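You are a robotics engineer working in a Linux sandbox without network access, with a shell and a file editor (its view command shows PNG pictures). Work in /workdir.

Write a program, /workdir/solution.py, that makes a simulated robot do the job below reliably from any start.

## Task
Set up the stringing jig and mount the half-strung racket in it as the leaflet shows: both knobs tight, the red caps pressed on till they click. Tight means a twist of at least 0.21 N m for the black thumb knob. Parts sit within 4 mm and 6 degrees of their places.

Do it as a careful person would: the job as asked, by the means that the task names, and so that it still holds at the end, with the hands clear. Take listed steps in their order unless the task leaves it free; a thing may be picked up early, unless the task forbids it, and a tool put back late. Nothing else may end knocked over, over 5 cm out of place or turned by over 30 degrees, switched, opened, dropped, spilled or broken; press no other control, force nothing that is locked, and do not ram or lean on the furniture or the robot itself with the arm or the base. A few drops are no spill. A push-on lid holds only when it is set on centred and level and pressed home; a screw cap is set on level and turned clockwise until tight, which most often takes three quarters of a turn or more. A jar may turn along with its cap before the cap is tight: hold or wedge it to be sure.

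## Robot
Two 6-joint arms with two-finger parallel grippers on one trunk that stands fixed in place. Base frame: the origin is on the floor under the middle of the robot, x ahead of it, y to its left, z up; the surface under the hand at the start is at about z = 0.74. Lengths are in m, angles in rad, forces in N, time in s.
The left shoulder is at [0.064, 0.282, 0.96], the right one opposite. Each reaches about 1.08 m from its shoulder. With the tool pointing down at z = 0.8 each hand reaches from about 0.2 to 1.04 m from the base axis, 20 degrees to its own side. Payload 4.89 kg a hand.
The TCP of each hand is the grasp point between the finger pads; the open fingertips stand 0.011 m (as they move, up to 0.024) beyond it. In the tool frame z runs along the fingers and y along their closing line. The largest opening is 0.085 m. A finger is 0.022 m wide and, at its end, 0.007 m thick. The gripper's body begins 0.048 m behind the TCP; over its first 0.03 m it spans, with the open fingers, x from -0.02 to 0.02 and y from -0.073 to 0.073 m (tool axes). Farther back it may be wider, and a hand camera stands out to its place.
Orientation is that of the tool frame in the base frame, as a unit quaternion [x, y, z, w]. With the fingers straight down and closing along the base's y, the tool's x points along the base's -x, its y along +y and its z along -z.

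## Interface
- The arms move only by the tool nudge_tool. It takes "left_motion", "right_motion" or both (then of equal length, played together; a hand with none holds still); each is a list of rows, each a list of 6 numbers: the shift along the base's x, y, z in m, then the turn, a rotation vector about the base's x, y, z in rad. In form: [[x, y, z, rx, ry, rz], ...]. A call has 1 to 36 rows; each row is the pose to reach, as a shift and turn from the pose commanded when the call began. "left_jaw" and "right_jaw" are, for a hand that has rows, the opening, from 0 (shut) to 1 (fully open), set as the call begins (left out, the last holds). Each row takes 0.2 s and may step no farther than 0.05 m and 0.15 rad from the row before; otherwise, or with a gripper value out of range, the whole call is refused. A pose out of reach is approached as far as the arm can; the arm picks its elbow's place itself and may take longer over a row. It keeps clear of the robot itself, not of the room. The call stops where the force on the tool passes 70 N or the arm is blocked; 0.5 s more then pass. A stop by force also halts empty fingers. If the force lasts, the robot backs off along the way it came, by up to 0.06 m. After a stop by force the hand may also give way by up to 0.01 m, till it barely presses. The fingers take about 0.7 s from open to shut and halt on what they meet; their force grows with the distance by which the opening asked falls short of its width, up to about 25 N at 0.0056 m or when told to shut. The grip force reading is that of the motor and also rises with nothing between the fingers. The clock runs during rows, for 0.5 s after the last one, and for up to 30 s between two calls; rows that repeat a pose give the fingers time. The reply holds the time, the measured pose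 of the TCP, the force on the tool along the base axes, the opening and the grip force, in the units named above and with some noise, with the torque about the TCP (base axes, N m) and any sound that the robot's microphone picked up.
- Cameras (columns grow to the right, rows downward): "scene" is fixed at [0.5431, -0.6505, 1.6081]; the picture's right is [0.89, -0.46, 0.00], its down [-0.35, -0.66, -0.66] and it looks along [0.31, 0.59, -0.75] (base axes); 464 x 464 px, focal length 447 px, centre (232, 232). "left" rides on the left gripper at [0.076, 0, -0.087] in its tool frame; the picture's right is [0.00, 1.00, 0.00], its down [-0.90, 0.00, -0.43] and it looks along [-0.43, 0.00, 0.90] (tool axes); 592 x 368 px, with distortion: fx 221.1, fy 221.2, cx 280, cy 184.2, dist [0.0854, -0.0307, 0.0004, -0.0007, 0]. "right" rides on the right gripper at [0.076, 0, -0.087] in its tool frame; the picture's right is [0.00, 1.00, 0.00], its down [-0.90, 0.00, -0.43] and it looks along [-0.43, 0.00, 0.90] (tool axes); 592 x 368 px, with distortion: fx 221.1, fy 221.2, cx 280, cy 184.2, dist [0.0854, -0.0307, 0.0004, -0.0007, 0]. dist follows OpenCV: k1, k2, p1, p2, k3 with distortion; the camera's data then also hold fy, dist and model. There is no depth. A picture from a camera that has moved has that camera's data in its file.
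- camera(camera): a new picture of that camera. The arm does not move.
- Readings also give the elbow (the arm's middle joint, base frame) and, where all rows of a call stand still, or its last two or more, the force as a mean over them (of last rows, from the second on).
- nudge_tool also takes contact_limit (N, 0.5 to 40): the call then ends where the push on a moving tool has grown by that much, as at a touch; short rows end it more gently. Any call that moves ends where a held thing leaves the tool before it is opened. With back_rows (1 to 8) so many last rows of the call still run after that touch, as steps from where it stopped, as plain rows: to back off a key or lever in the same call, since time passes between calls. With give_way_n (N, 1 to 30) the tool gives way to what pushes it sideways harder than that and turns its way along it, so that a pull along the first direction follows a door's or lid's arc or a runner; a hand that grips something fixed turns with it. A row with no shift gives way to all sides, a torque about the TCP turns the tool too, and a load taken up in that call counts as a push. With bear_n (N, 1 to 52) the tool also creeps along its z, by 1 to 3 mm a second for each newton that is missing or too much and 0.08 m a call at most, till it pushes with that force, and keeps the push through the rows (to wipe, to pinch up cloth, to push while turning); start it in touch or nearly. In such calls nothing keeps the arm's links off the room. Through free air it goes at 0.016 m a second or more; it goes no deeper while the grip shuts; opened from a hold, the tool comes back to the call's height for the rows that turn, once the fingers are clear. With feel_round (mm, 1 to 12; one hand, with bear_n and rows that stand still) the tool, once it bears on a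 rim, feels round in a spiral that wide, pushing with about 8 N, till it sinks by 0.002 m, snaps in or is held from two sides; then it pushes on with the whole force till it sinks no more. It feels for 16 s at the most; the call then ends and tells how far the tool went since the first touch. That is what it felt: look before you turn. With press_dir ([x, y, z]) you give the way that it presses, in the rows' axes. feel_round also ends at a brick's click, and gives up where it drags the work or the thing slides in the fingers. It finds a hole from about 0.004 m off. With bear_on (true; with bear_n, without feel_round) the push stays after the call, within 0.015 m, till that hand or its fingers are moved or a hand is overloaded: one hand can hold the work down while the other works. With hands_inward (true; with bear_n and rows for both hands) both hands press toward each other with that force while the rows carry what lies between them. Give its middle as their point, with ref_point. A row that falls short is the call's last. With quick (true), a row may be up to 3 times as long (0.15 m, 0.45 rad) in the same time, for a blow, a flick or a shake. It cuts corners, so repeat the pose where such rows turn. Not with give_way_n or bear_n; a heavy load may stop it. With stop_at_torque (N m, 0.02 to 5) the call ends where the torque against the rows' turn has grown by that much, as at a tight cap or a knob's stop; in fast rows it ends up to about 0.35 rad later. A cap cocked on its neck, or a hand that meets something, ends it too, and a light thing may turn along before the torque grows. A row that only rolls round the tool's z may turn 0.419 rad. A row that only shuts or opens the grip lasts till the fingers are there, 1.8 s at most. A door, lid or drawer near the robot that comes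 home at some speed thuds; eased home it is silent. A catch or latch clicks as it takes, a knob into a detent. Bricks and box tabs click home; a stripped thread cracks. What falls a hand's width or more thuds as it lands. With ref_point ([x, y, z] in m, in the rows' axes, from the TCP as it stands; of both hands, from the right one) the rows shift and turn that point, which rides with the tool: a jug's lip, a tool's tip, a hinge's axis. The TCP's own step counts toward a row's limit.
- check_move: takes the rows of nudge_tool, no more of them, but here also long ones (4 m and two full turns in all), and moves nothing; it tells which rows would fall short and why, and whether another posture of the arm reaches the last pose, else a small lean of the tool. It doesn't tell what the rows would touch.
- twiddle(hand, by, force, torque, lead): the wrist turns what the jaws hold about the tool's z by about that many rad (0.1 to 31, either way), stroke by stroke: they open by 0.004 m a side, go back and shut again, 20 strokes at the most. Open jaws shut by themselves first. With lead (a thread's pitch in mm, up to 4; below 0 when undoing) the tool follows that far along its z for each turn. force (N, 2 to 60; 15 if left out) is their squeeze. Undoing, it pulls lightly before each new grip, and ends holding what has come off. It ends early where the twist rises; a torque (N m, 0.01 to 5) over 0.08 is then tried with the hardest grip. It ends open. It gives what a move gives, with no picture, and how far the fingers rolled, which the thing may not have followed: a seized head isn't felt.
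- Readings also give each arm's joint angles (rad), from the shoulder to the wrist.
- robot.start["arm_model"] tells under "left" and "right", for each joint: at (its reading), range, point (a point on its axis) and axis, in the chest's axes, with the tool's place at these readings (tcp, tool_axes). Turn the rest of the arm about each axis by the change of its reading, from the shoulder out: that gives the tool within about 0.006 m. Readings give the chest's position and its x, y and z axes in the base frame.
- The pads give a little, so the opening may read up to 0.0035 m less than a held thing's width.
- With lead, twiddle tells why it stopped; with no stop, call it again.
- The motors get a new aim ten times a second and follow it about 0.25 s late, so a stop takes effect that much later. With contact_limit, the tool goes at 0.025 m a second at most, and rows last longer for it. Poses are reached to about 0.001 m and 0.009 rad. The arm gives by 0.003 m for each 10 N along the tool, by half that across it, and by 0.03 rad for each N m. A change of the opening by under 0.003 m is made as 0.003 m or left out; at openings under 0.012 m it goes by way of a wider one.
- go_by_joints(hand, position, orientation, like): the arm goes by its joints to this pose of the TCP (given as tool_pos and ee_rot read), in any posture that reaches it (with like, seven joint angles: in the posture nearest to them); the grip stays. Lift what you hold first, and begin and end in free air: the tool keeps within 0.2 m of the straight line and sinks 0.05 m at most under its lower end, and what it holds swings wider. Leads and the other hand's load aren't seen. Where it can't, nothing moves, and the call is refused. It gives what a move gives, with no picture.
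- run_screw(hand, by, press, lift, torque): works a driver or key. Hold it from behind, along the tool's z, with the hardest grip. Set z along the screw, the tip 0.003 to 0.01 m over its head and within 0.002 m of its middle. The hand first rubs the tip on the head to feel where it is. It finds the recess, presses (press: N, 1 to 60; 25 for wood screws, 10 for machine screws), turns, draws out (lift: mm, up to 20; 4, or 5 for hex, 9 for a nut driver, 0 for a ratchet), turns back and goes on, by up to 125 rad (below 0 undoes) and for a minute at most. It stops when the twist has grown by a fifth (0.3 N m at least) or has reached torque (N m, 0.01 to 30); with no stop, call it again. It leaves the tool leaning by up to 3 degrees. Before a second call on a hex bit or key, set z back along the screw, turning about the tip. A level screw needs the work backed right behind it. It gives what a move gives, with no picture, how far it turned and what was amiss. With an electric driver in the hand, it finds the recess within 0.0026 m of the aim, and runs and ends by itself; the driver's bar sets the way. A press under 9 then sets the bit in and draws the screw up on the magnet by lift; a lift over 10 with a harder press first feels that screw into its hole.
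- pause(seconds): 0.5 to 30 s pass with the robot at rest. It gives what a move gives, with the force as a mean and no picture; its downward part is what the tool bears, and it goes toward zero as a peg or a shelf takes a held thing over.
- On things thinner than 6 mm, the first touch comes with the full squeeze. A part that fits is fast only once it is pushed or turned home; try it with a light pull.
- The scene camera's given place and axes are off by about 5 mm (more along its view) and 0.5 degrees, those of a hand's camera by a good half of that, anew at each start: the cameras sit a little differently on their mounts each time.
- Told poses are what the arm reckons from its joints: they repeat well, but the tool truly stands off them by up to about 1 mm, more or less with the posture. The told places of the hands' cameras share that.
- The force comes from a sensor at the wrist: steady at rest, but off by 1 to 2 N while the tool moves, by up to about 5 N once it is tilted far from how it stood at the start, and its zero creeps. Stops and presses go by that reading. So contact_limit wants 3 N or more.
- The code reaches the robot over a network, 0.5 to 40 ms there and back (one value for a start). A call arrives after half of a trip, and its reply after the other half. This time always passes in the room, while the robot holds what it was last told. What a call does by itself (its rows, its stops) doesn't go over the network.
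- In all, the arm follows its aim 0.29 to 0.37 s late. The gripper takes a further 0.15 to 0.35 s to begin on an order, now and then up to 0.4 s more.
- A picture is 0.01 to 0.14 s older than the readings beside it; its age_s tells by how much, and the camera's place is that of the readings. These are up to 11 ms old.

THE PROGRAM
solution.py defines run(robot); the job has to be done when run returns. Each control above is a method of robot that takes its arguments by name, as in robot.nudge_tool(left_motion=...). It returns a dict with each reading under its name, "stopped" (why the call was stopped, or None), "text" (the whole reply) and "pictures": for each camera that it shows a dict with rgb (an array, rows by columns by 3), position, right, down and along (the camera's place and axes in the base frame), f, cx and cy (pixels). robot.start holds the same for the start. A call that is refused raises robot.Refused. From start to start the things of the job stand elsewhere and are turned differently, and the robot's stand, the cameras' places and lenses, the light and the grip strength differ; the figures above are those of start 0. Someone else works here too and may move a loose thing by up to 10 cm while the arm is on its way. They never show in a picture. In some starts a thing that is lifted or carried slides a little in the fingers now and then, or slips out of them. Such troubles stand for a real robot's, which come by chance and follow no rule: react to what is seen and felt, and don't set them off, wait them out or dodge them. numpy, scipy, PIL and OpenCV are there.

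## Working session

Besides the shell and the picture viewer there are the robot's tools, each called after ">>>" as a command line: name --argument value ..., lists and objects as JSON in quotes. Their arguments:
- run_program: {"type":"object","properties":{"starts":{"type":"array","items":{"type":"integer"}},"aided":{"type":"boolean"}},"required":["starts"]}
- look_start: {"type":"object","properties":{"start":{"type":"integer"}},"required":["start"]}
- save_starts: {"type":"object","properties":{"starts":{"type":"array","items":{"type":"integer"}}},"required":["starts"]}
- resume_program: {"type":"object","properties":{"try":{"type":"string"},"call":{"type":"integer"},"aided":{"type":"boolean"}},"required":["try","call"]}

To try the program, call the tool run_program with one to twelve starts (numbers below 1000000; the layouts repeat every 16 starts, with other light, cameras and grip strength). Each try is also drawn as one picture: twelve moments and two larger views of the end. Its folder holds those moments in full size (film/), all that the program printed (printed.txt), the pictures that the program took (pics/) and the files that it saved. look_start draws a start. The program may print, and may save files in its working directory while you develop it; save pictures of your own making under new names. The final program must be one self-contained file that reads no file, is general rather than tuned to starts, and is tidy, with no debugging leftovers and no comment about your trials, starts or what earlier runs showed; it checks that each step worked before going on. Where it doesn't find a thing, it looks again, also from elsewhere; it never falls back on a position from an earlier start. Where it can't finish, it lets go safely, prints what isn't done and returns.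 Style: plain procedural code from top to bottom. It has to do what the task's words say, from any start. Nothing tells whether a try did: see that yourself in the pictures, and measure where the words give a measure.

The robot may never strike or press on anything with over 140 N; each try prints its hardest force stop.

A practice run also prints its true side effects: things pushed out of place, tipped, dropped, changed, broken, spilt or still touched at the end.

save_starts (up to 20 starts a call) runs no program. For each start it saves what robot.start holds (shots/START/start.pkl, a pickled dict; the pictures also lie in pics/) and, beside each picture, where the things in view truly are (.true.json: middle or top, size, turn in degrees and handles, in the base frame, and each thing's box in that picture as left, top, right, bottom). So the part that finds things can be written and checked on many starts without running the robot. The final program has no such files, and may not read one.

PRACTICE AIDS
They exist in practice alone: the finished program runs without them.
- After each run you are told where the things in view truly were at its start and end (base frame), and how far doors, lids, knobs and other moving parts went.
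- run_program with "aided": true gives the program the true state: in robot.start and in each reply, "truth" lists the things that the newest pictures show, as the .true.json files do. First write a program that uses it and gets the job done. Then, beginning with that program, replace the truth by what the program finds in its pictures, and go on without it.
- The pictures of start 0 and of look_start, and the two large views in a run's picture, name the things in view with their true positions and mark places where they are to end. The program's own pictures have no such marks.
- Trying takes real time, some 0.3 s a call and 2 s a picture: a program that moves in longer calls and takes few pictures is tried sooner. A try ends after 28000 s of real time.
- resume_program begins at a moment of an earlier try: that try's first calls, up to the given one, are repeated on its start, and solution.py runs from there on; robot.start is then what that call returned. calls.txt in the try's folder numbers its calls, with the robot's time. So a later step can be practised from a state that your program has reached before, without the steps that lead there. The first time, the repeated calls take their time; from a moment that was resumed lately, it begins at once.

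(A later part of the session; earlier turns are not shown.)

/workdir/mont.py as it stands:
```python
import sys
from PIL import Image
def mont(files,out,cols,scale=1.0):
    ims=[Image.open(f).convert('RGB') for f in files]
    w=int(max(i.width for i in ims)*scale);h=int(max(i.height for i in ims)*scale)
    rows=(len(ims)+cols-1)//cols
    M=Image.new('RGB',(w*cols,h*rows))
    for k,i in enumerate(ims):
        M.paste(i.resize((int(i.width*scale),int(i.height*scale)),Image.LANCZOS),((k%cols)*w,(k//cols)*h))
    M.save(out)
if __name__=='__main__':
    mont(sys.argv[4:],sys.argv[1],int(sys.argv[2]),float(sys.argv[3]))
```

View /workdir/v/a.png

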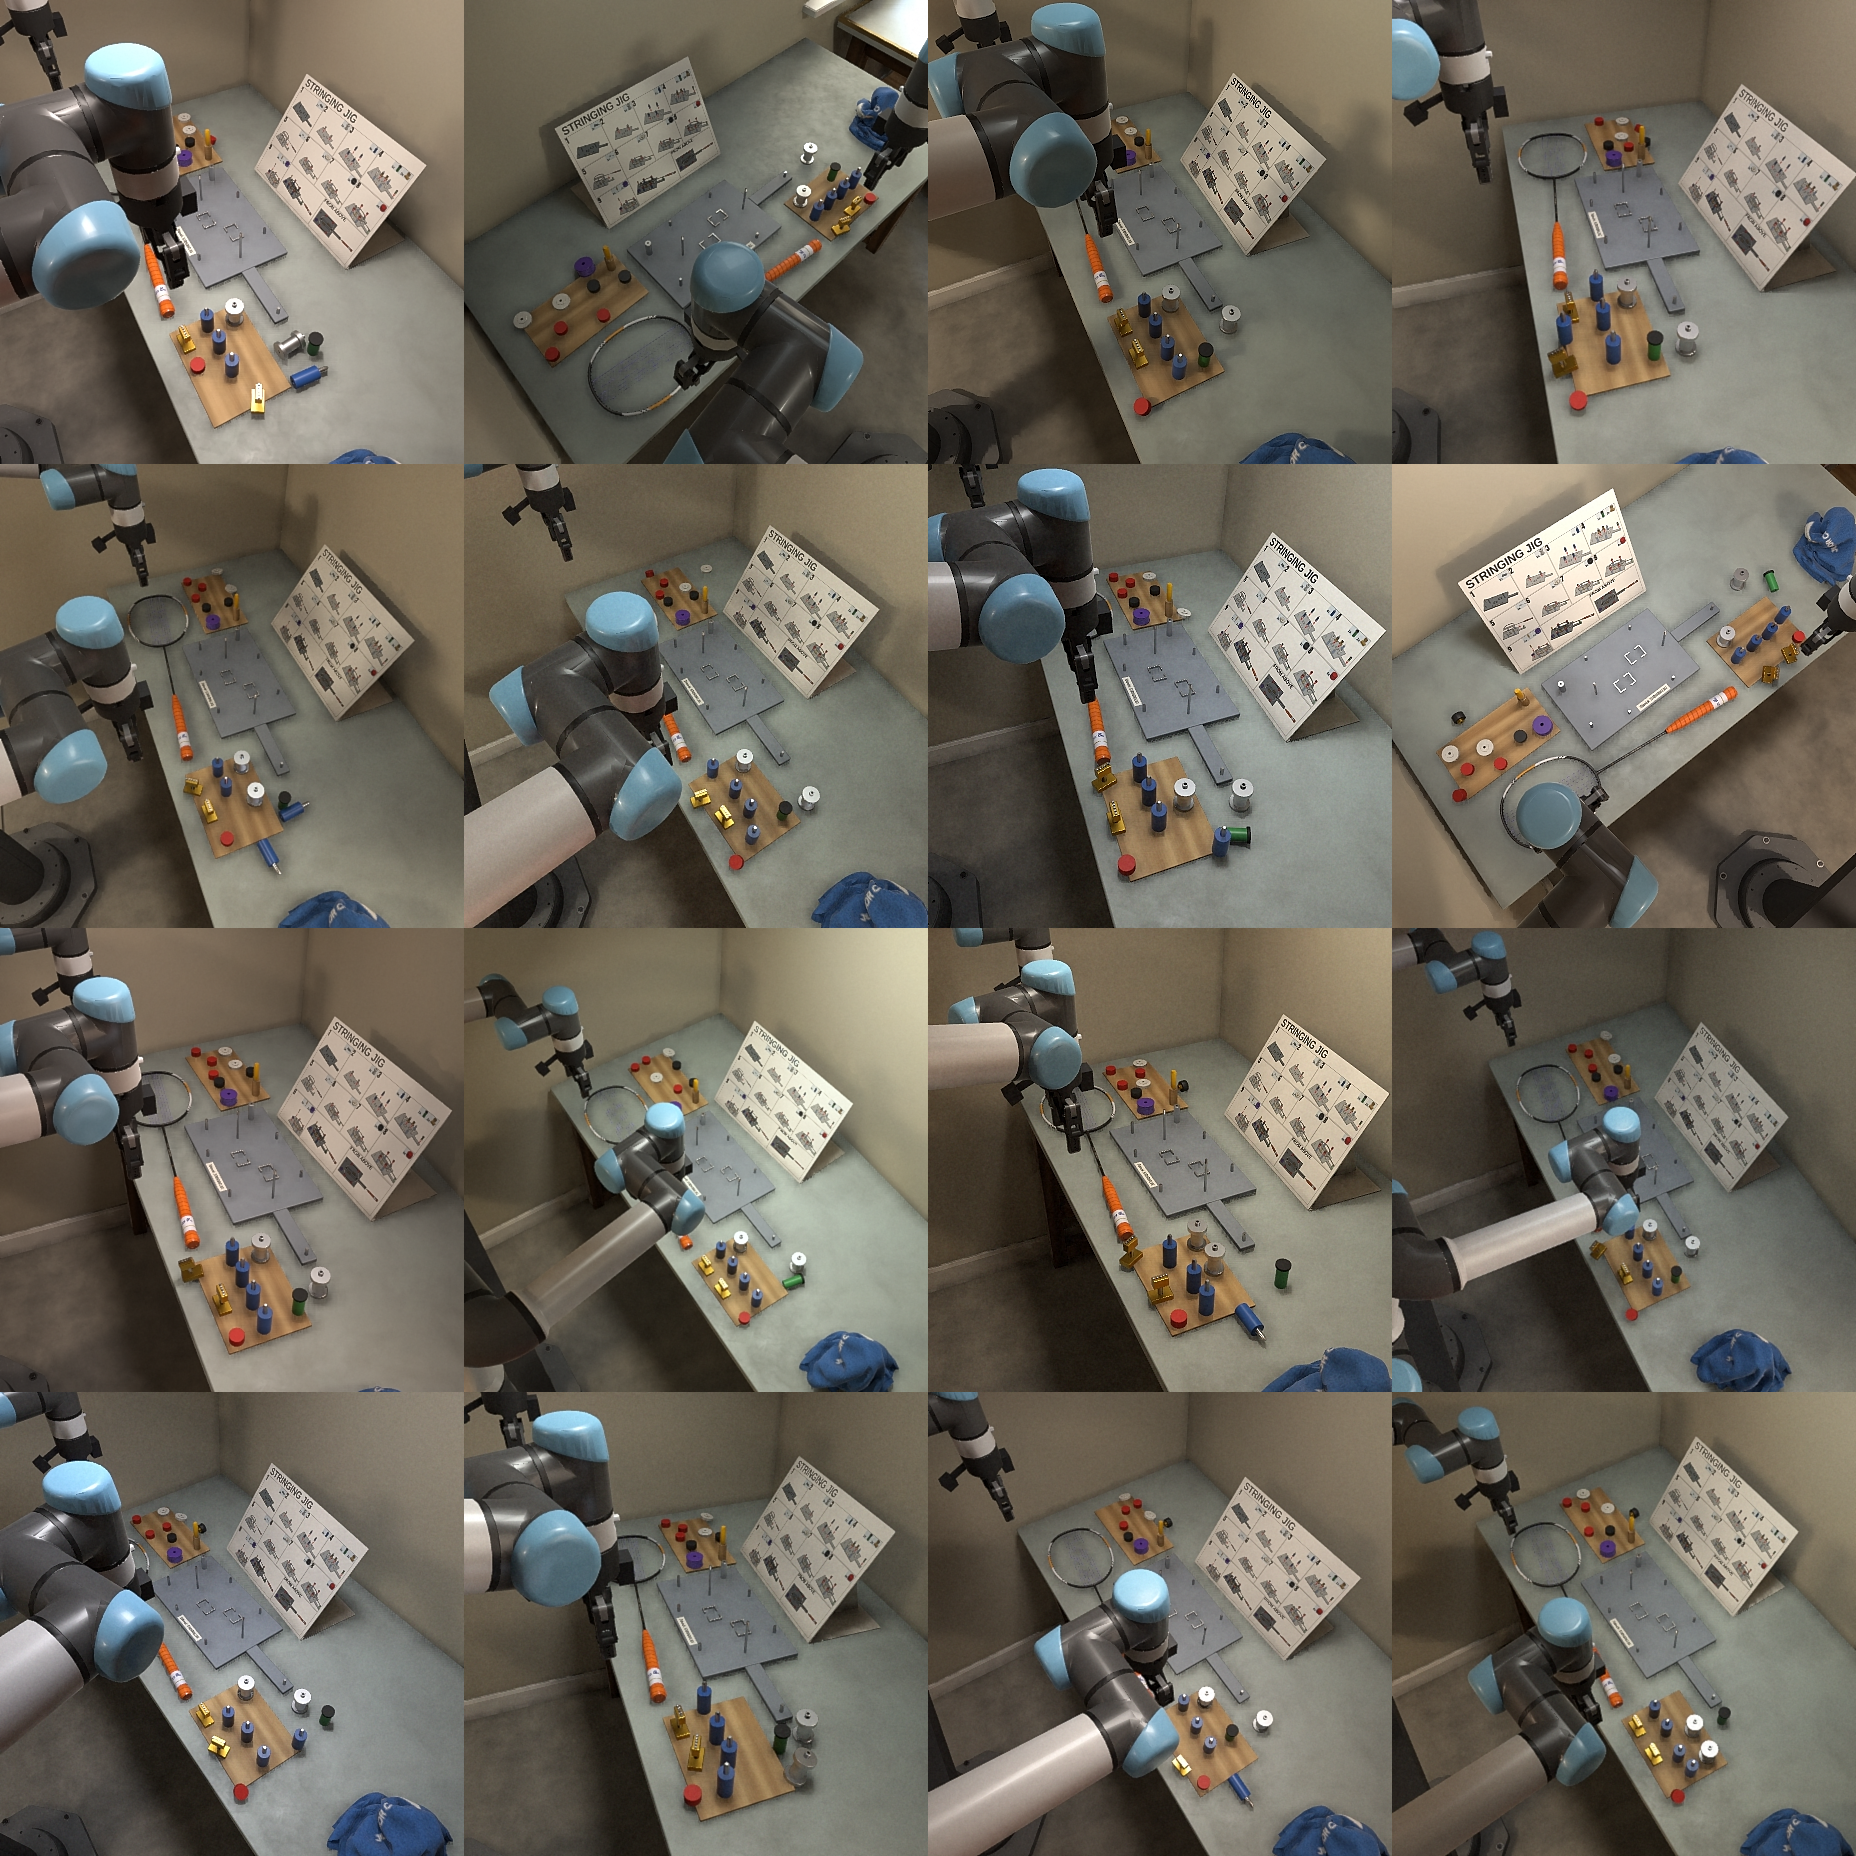

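View /workdir/v/b.png

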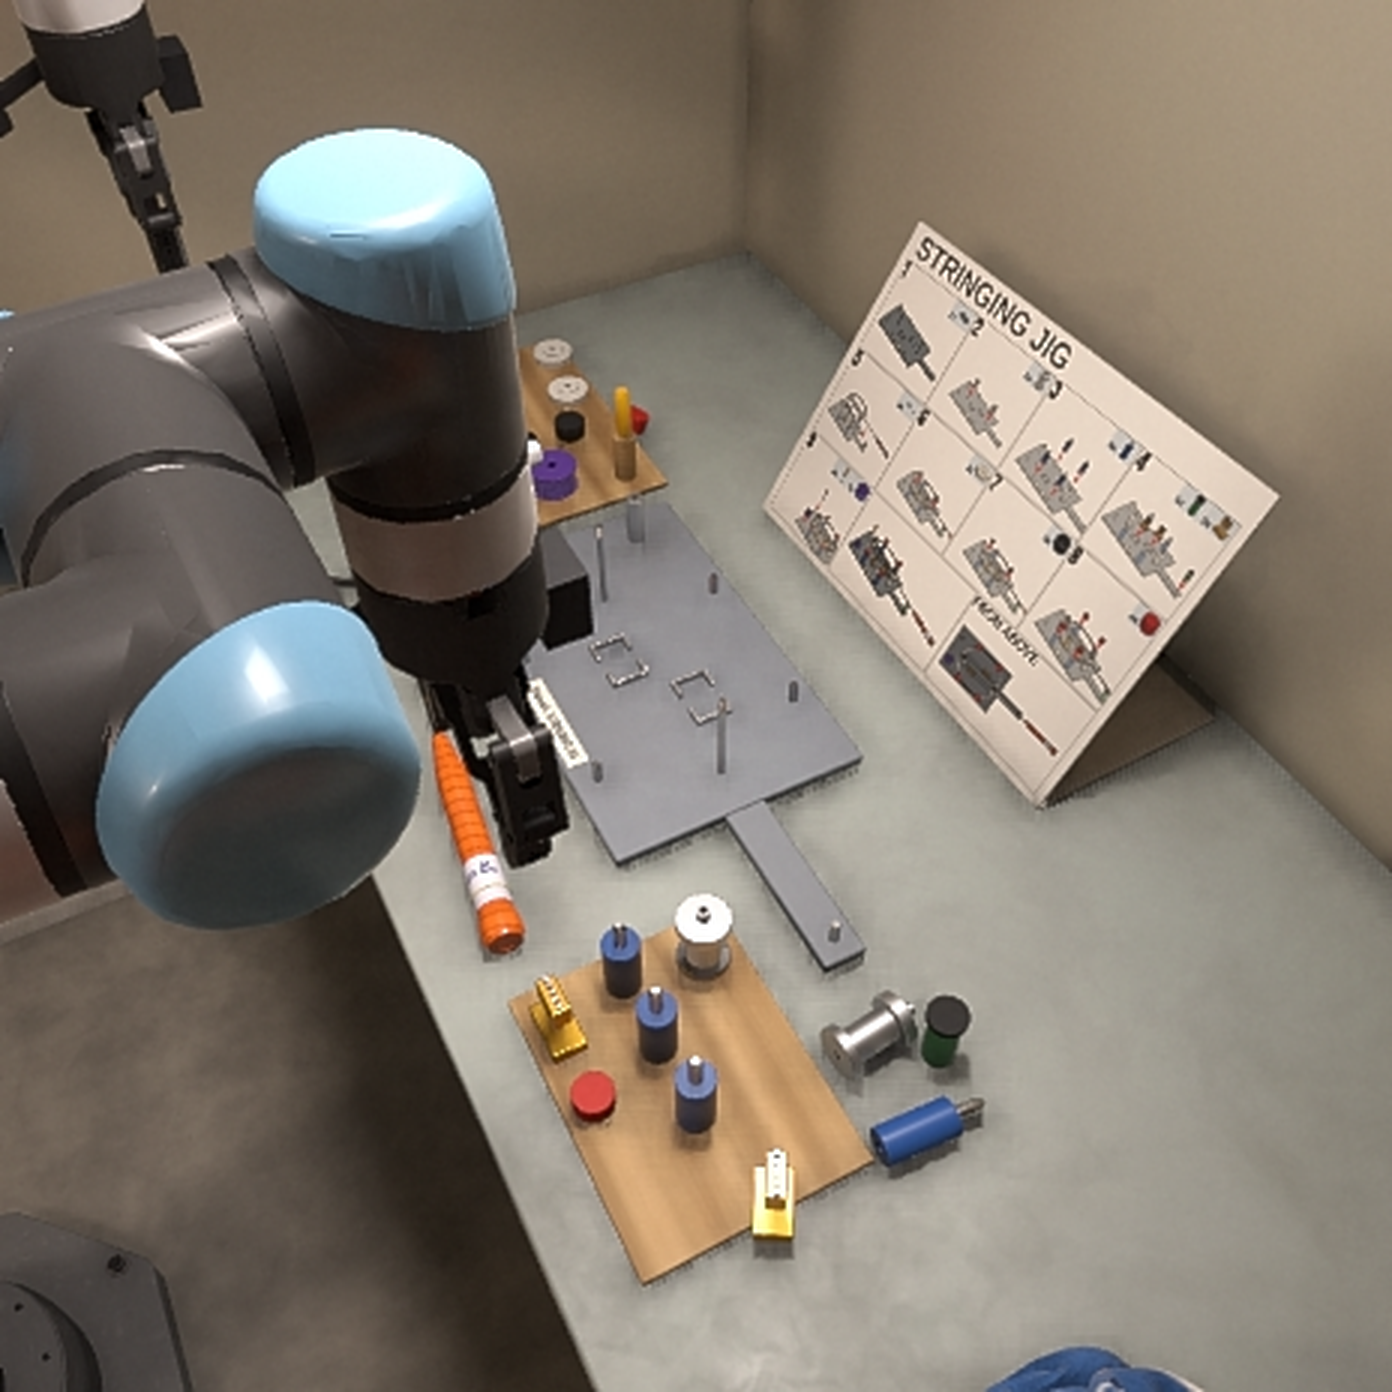

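```bash
cd /workdir; python3 - <<'E'
import pickle,numpy as np
d=pickle.load(open('shots/0/start.pkl','rb'))
p=d['pictures']['scene']
def ray(p,u,v):
    return p['along']+p['right']*(u-p['cx'])/p['f']+p['down']*(v-p['cy'])/p['f']
def onz(p,u,v,z):
    r=ray(p,u,v);return p['position']+r*(z-p['position'][2])/r[2]
bl=onz(p,254,170,.74);br=onz(p,347,268,.74);print(bl,br)
for (u,v),b in (((307,74),bl),((426,165),br)):
    r=ray(p,u,v);print(p['position']+r*(b[1]-p['position'][1])/r[1])
for uv in [(248,85),(463,290),(197,463),(125,295)]: print(onz(p,*uv,.74))
E
```

```text
[1.06825383 0.21799027 0.74      ] [ 1.09083188 -0.20050288  0.74      ]
[1.21527912 0.21799027 1.00810163]
[ 1.22871209 -0.20050288  1.00817263]
[1.28067215 0.64031859 0.74      ]
[ 1.29097332 -0.376512    0.74      ]
[ 0.58926106 -0.42688559  0.74      ]
[ 0.58955263 -0.02708723  0.74      ]
```

```bash
cd /workdir; cat > lib0.py <<'E'
import numpy as np, cv2, pickle, time
from scipy.spatial.transform import Rotation as Rot
DOWN=np.array([[-1.,0,0],[0,1,0],[0,0,-1]])
S={}
def init(robot):
    S['robot']=robot; S['last']=robot.start
    for h in('left','right'):
        S[h]=[np.array(robot.start[h+'_tool_pos']),Rot.from_quat(robot.start[h+'_ee_rot']).as_matrix()]
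def Rz(a): return Rot.from_rotvec([0,0,a]).as_matrix()
def Ry(a): return Rot.from_rotvec([0,a,0]).as_matrix()
def Rx(a): return Rot.from_rotvec([a,0,0]).as_matrix()
def meas(h):
    r=S['last'];return np.array(r[h+'_tool_pos']),Rot.from_quat(r[h+'_ee_rot']).as_matrix()
def move(h,p,R=None,jaw=None,step=0.045,rstep=0.14,hold=0,**kw):
    p0,R0=S[h]; p=np.array(p,float)
    if R is None:R=R0
    rv=Rot.from_matrix(R@R0.T).as_rotvec()
    n=max(1,int(np.ceil(max(np.linalg.norm(p-p0)/step,np.linalg.norm(rv)/rstep))))
    rows=[list((p-p0)*k/n)+list(rv*k/n) for k in range(1,n+1)]
    rows+= [rows[-1]]*hold
    a={h+'_motion':rows}
    if jaw is not None:a[h+'_jaw']=jaw
    r=S['robot'].nudge_tool(**a,**kw);S['last']=r
    if r['stopped']:
        print('stopped',r['stopped']);S[h]=list(meas(h))
    else:S[h]=[p,R]
    return r
def snap(c,name=None):
    r=S['robot'].camera(camera=c);S['last']=r
    p=r['pictures'][c]
    if name: pickle.dump(dict(pic=p,truth=r.get('truth'),text=r['text']),open(name+'.pkl','wb'))
    return p
E
cat lib0.py > solution.py; cat >> solution.py <<'E'
def run(robot):
    init(robot)
    print(robot.start.get('truth'))
    R=Ry(-np.radians(40))@DOWN
    n=np.array([-0.89,0,0.46]);up=np.array([0.46,0,0.89])
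    r=move('right',[0.8,-0.1,1.1],R)
    print(r['text']); print(r.keys(), r['pictures'].keys())
    def look(y,s,d):
        c=np.array([1.15,y,0.875])+up*s+n*d
        p=c-R@np.array([0.076,0,-0.087])
        r=move('right',p,R)
        print(p,r['right_tool_pos'],r['right_force'],r['time'])
        snap('right','lf_%d_%d'%(y*1000,s*1000))
    look(0.01,0.0,0.26)
    for s in (0.08,0.0,-0.07):
        for y in (-0.14,-0.04,0.06,0.16):
            look(y,s,0.165)
E
```

```text
(no output)
```

>>> run_program --starts '[0]' --aided true

```text
start 0: the program ran to its end; ended at 21 s after 27 calls; force stops 0; side effects: none; picture: runs/003_start0/film.png
truly, at the start (base frame, m): stringing jig base middle [0.858, -0.011, 0.793], turned -90.0 degrees; silver end post middle [0.768, -0.215, 0.78], turned -90.0 degrees; white clamp disc middle [0.971, 0.523, 0.754], turned -144.0 degrees; silver end post middle [0.843, -0.327, 0.759], turned -85.0 degrees; white clamp disc middle [0.958, 0.453, 0.754], turned -90.0 degrees; blue side post middle [0.708, -0.206, 0.787], turned -90.0 degrees; blue side post middle [0.708, -0.262, 0.787], turned -90.0 degrees; blue side post middle [0.708, -0.318, 0.787], turned -90.0 degrees; blue side post middle [0.842, -0.4, 0.754], turned 86.0 degrees; brass string clamp middle [0.651, -0.22, 0.777], turned -90.0 degrees; brass string clamp middle [0.723, -0.396, 0.777], turned 59.0 degrees; green shaft rest middle [0.88, -0.354, 0.768], turned 9.0 degrees; purple string spool middle [0.885, 0.324, 0.761], turned -90.0 degrees; yellow setting awl middle [0.955, 0.305, 0.801], turned -90.0 degrees; half-strung racket middle [0.685, 0.19, 0.751], turned -7.0 degrees; black thumb knob middle [0.93, 0.384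, 0.76], turned 47.0 degrees
truly, at the end (base frame, m): stringing jig base middle [0.858, -0.011, 0.793], turned -90.0 degrees; silver end post middle [0.768, -0.215, 0.78], turned -90.0 degrees; white clamp disc middle [0.971, 0.523, 0.754], turned -144.0 degrees; silver end post middle [0.843, -0.327, 0.759], turned -85.0 degrees; white clamp disc middle [0.958, 0.453, 0.754], turned -90.0 degrees; blue side post middle [0.708, -0.206, 0.787], turned -90.0 degrees; blue side post middle [0.708, -0.262, 0.787], turned -90.0 degrees; blue side post middle [0.708, -0.318, 0.787], turned -90.0 degrees; blue side post middle [0.842, -0.4, 0.754], turned 86.0 degrees; brass string clamp middle [0.651, -0.22, 0.777], turned -90.0 degrees; brass string clamp middle [0.723, -0.396, 0.777], turned 59.0 degrees; green shaft rest middle [0.88, -0.354, 0.768], turned 9.0 degrees; purple string spool middle [0.885, 0.324, 0.761], turned -90.0 degrees; yellow setting awl middle [0.955, 0.305, 0.801], turned -90.0 degrees; half-strung racket middle [0.685, 0.19, 0.751], turned -7.0 degrees; black thumb knob middle [0.93, 0.384, 0.76], turned 47.0 degrees
032], 'yaw': -7.0, 'tilt': 1, 'foot_top_z': [0.729, 0.772]}, {'name': 'black thumb knob', 'centre': [0.93, 0.384, 0.76], 'size': [0.032, 0.032, 0.024], 'yaw': 47.0, 'tilt': 0, 'foot_top_z': [0.748, 0.772]}]
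time: 2.0
left_tool_pos: [0.5987, 0.3027, 1.1107]
left_ee_rot: [0.0, 1.0, 0.0, 0.0]
left_force: [0.1, 0.5, -0.3]
left_torque: [-0.05, 0.01, 0.0]
left_width: 0.0852
left_finger_force: 0.0
left_joint angles: [-0.031, 0.103, 0.0, 1.545, 1.648, 1.571, -0.031]
left_elbow: [0.1041, 0.414, 1.3831]
right_tool_pos: [0.7996, -0.0999, 1.1004]
right_ee_rot: [-0.002, 0.94, 0.001, 0.34]
right_force: [-0.9, -1.1, 0.8]
right_torque: [0.1, -0.04, 0.05]
right_width: 0.0852
right_finger_force: 0.2
right_joint angles: [0.297, 0.487, 0.0, 1.374, 2.534, 1.758, 0.229]
right_elbow: [0.2478, -0.3549, 1.336]
right joints allow a turn about the tool's z of: [2.793, -3.142]
chest position: [-0.0001, 0.0001, 0.96]
chest axes: [[1.0, 0.0001, 0.0], [-0.0001, 1.0, 0.0], [0.0, 0.0, 1.0]]
dict_keys(['stopped', 'text', 'time', 'left_tool_pos', 'left_ee_rot', 'left_force', 'left_torque', 'left_width', 'left_finger_force', 'left_joint angles', 'left_elbow', 'right_tool_pos', 'right_ee_rot', 'right_force', 'right_torque', 'right_width', 'right_finger_force', 'right_joint angles', 'right_elbow', "right joints allow a turn about the tool's z of", 'chest position', 'chest axes', 'truth', 'pictures']) dict_keys([])
[1.0327419  0.01       0.97680599] [1.0032, -0.0037, 0.9913] [-0.9, -1.6, 0.7] 4.2
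[ 1.1540919  -0.14        1.00430599] [1.0084, -0.0122, 0.9923] [-0.4, -0.7, 0.8] 5.2
[ 1.1540919  -0.04        1.00430599] [1.007, -0.0087, 0.9924] [-0.4, -1.4, 1.4] 6.2
[1.1540919  0.06       1.00430599] [1.0055, -0.0046, 0.9913] [-0.1, -1.4, 1.0] 7.1
[1.1540919  0.16       1.00430599] [1.0045, -0.0016, 0.9914] [-0.1, -1.0, 1.3] 8.1
[ 1.1172919  -0.14        0.93310599] [0.9674, -0.3014, 0.9205] [-0.8, -0.6, 0.3] 10.4
[ 1.1172919  -0.04        0.93310599] [0.9673, -0.2013, 0.9208] [-0.8, -1.6, 0.9] 11.8
[1.1172919  0.06       0.93310599] [0.967, -0.1013, 0.9203] [-0.9, -1.3, 0.6] 13.2
[1.1172919  0.16       0.93310599] [0.9673, -0.0011, 0.9196] [-0.3, -1.8, 0.7] 14.6
[ 1.0850919  -0.14        0.87080599] [0.9351, -0.3014, 0.8588] [-0.3, -1.1, 1.0] 16.7
[ 1.0850919  -0.04        0.87080599] [0.9359, -0.2015, 0.8584] [0.0, -1.5, 0.5] 18.1
[1.0850919  0.06       0.87080599] [0.9355, -0.1011, 0.859] [-0.2, -1.3, 0.6] 19.5
[1.0850919  0.16       0.87080599] [0.9354, -0.0014, 0.8577] [0.0, -1.6, 0.2] 20.9
```

```bash
cd /workdir; ls runs/003_start0 runs/003_start0/*/; cat runs/003_start0/calls.txt | cut -c1-300 | head; python3 mont.py v/a.png 3 1 runs/003_start0/pics/*right.png
```

```text
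runs/003_start0:
calls.txt
film
film.png
lf_-140_-70.pkl
lf_-140_0.pkl
lf_-140_80.pkl
lf_-40_-70.pkl
lf_-40_0.pkl
lf_-40_80.pkl
lf_10_0.pkl
lf_160_-70.pkl
lf_160_0.pkl
lf_160_80.pkl
lf_60_-70.pkl
lf_60_0.pkl
lf_60_80.pkl
pics
printed.txt
solution.py

runs/003_start0/film/:
00_0s.png
01_0s.png
02_5s.png
03_5s.png
04_5s.png
05_10s.png
06_10s.png
07_17s.png
08_17s.png
09_17s.png
10_21s.png
11_21s.png

runs/003_start0/pics/:
000_left.json
000_left.png
000_right.json
000_right.png
000_scene.json
000_scene.png
003_right.json
003_right.png
006_right.json
006_right.png
008_right.json
008_right.png
010_right.json
010_right.png
012_right.json
012_right.png
015_right.json
015_right.png
017_right.json
017_right.png
019_right.json
019_right.png
021_right.json
021_right.png
024_right.json
024_right.png
026_right.json
026_right.png
028_right.json
028_right.png
030_right.json
030_right.png
1 2.0 s nudge_tool
2 4.2 s nudge_tool
3 4.2 s camera
4 5.2 s nudge_tool
5 5.2 s camera
6 6.2 s nudge_tool
7 6.2 s camera
8 7.1 s nudge_tool
9 7.2 s camera
10 8.1 s nudge_tool
```

View /workdir/v/a.png

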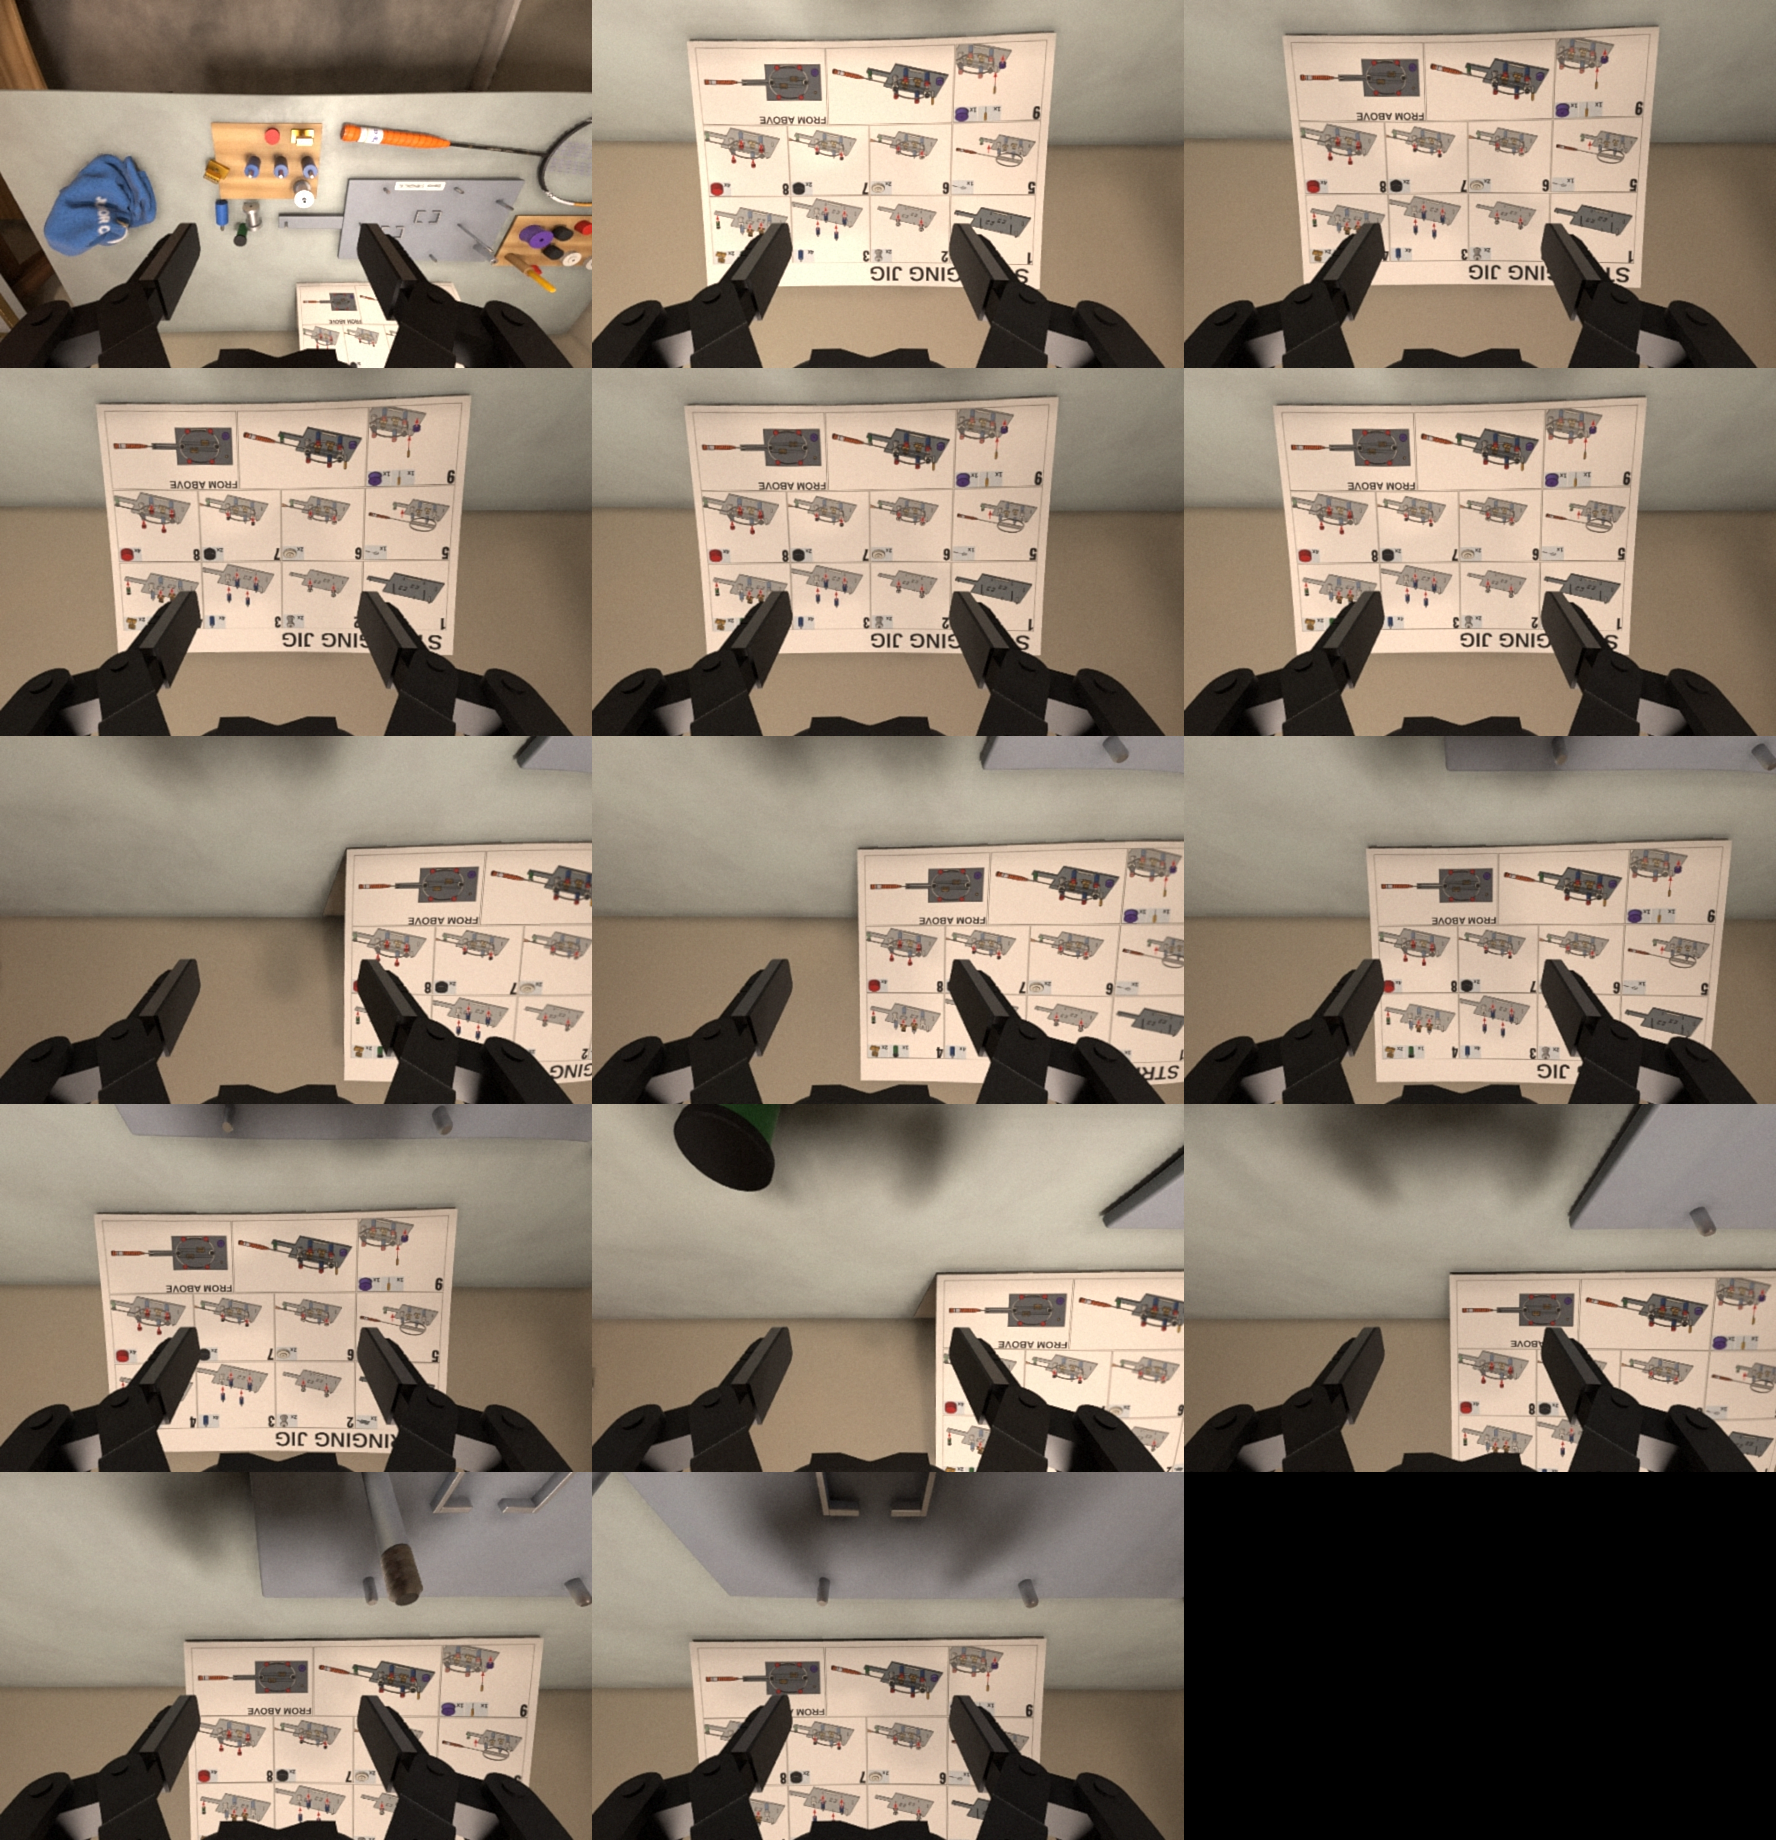

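View /workdir/runs/003_start0/film.png

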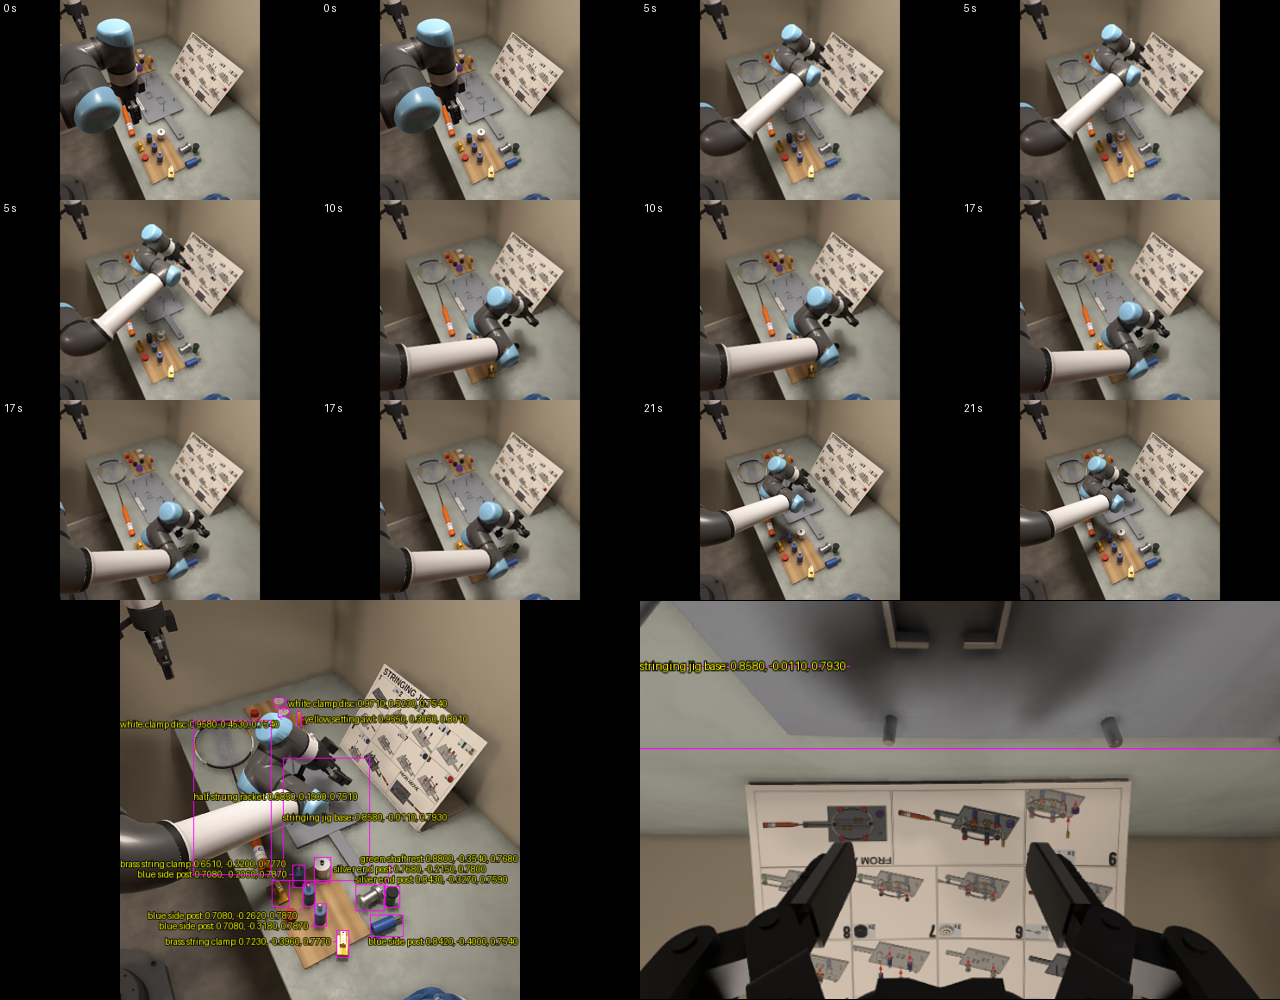

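```bash
cd /workdir; python3 - <<'E'
from PIL import Image
im=Image.open('runs/003_start0/pics/003_right.png').rotate(180).crop((120,70,510,345))
im.resize((im.width*4,im.height*4),Image.LANCZOS).save('v/a.png')
E
```

```text
(no output)
```

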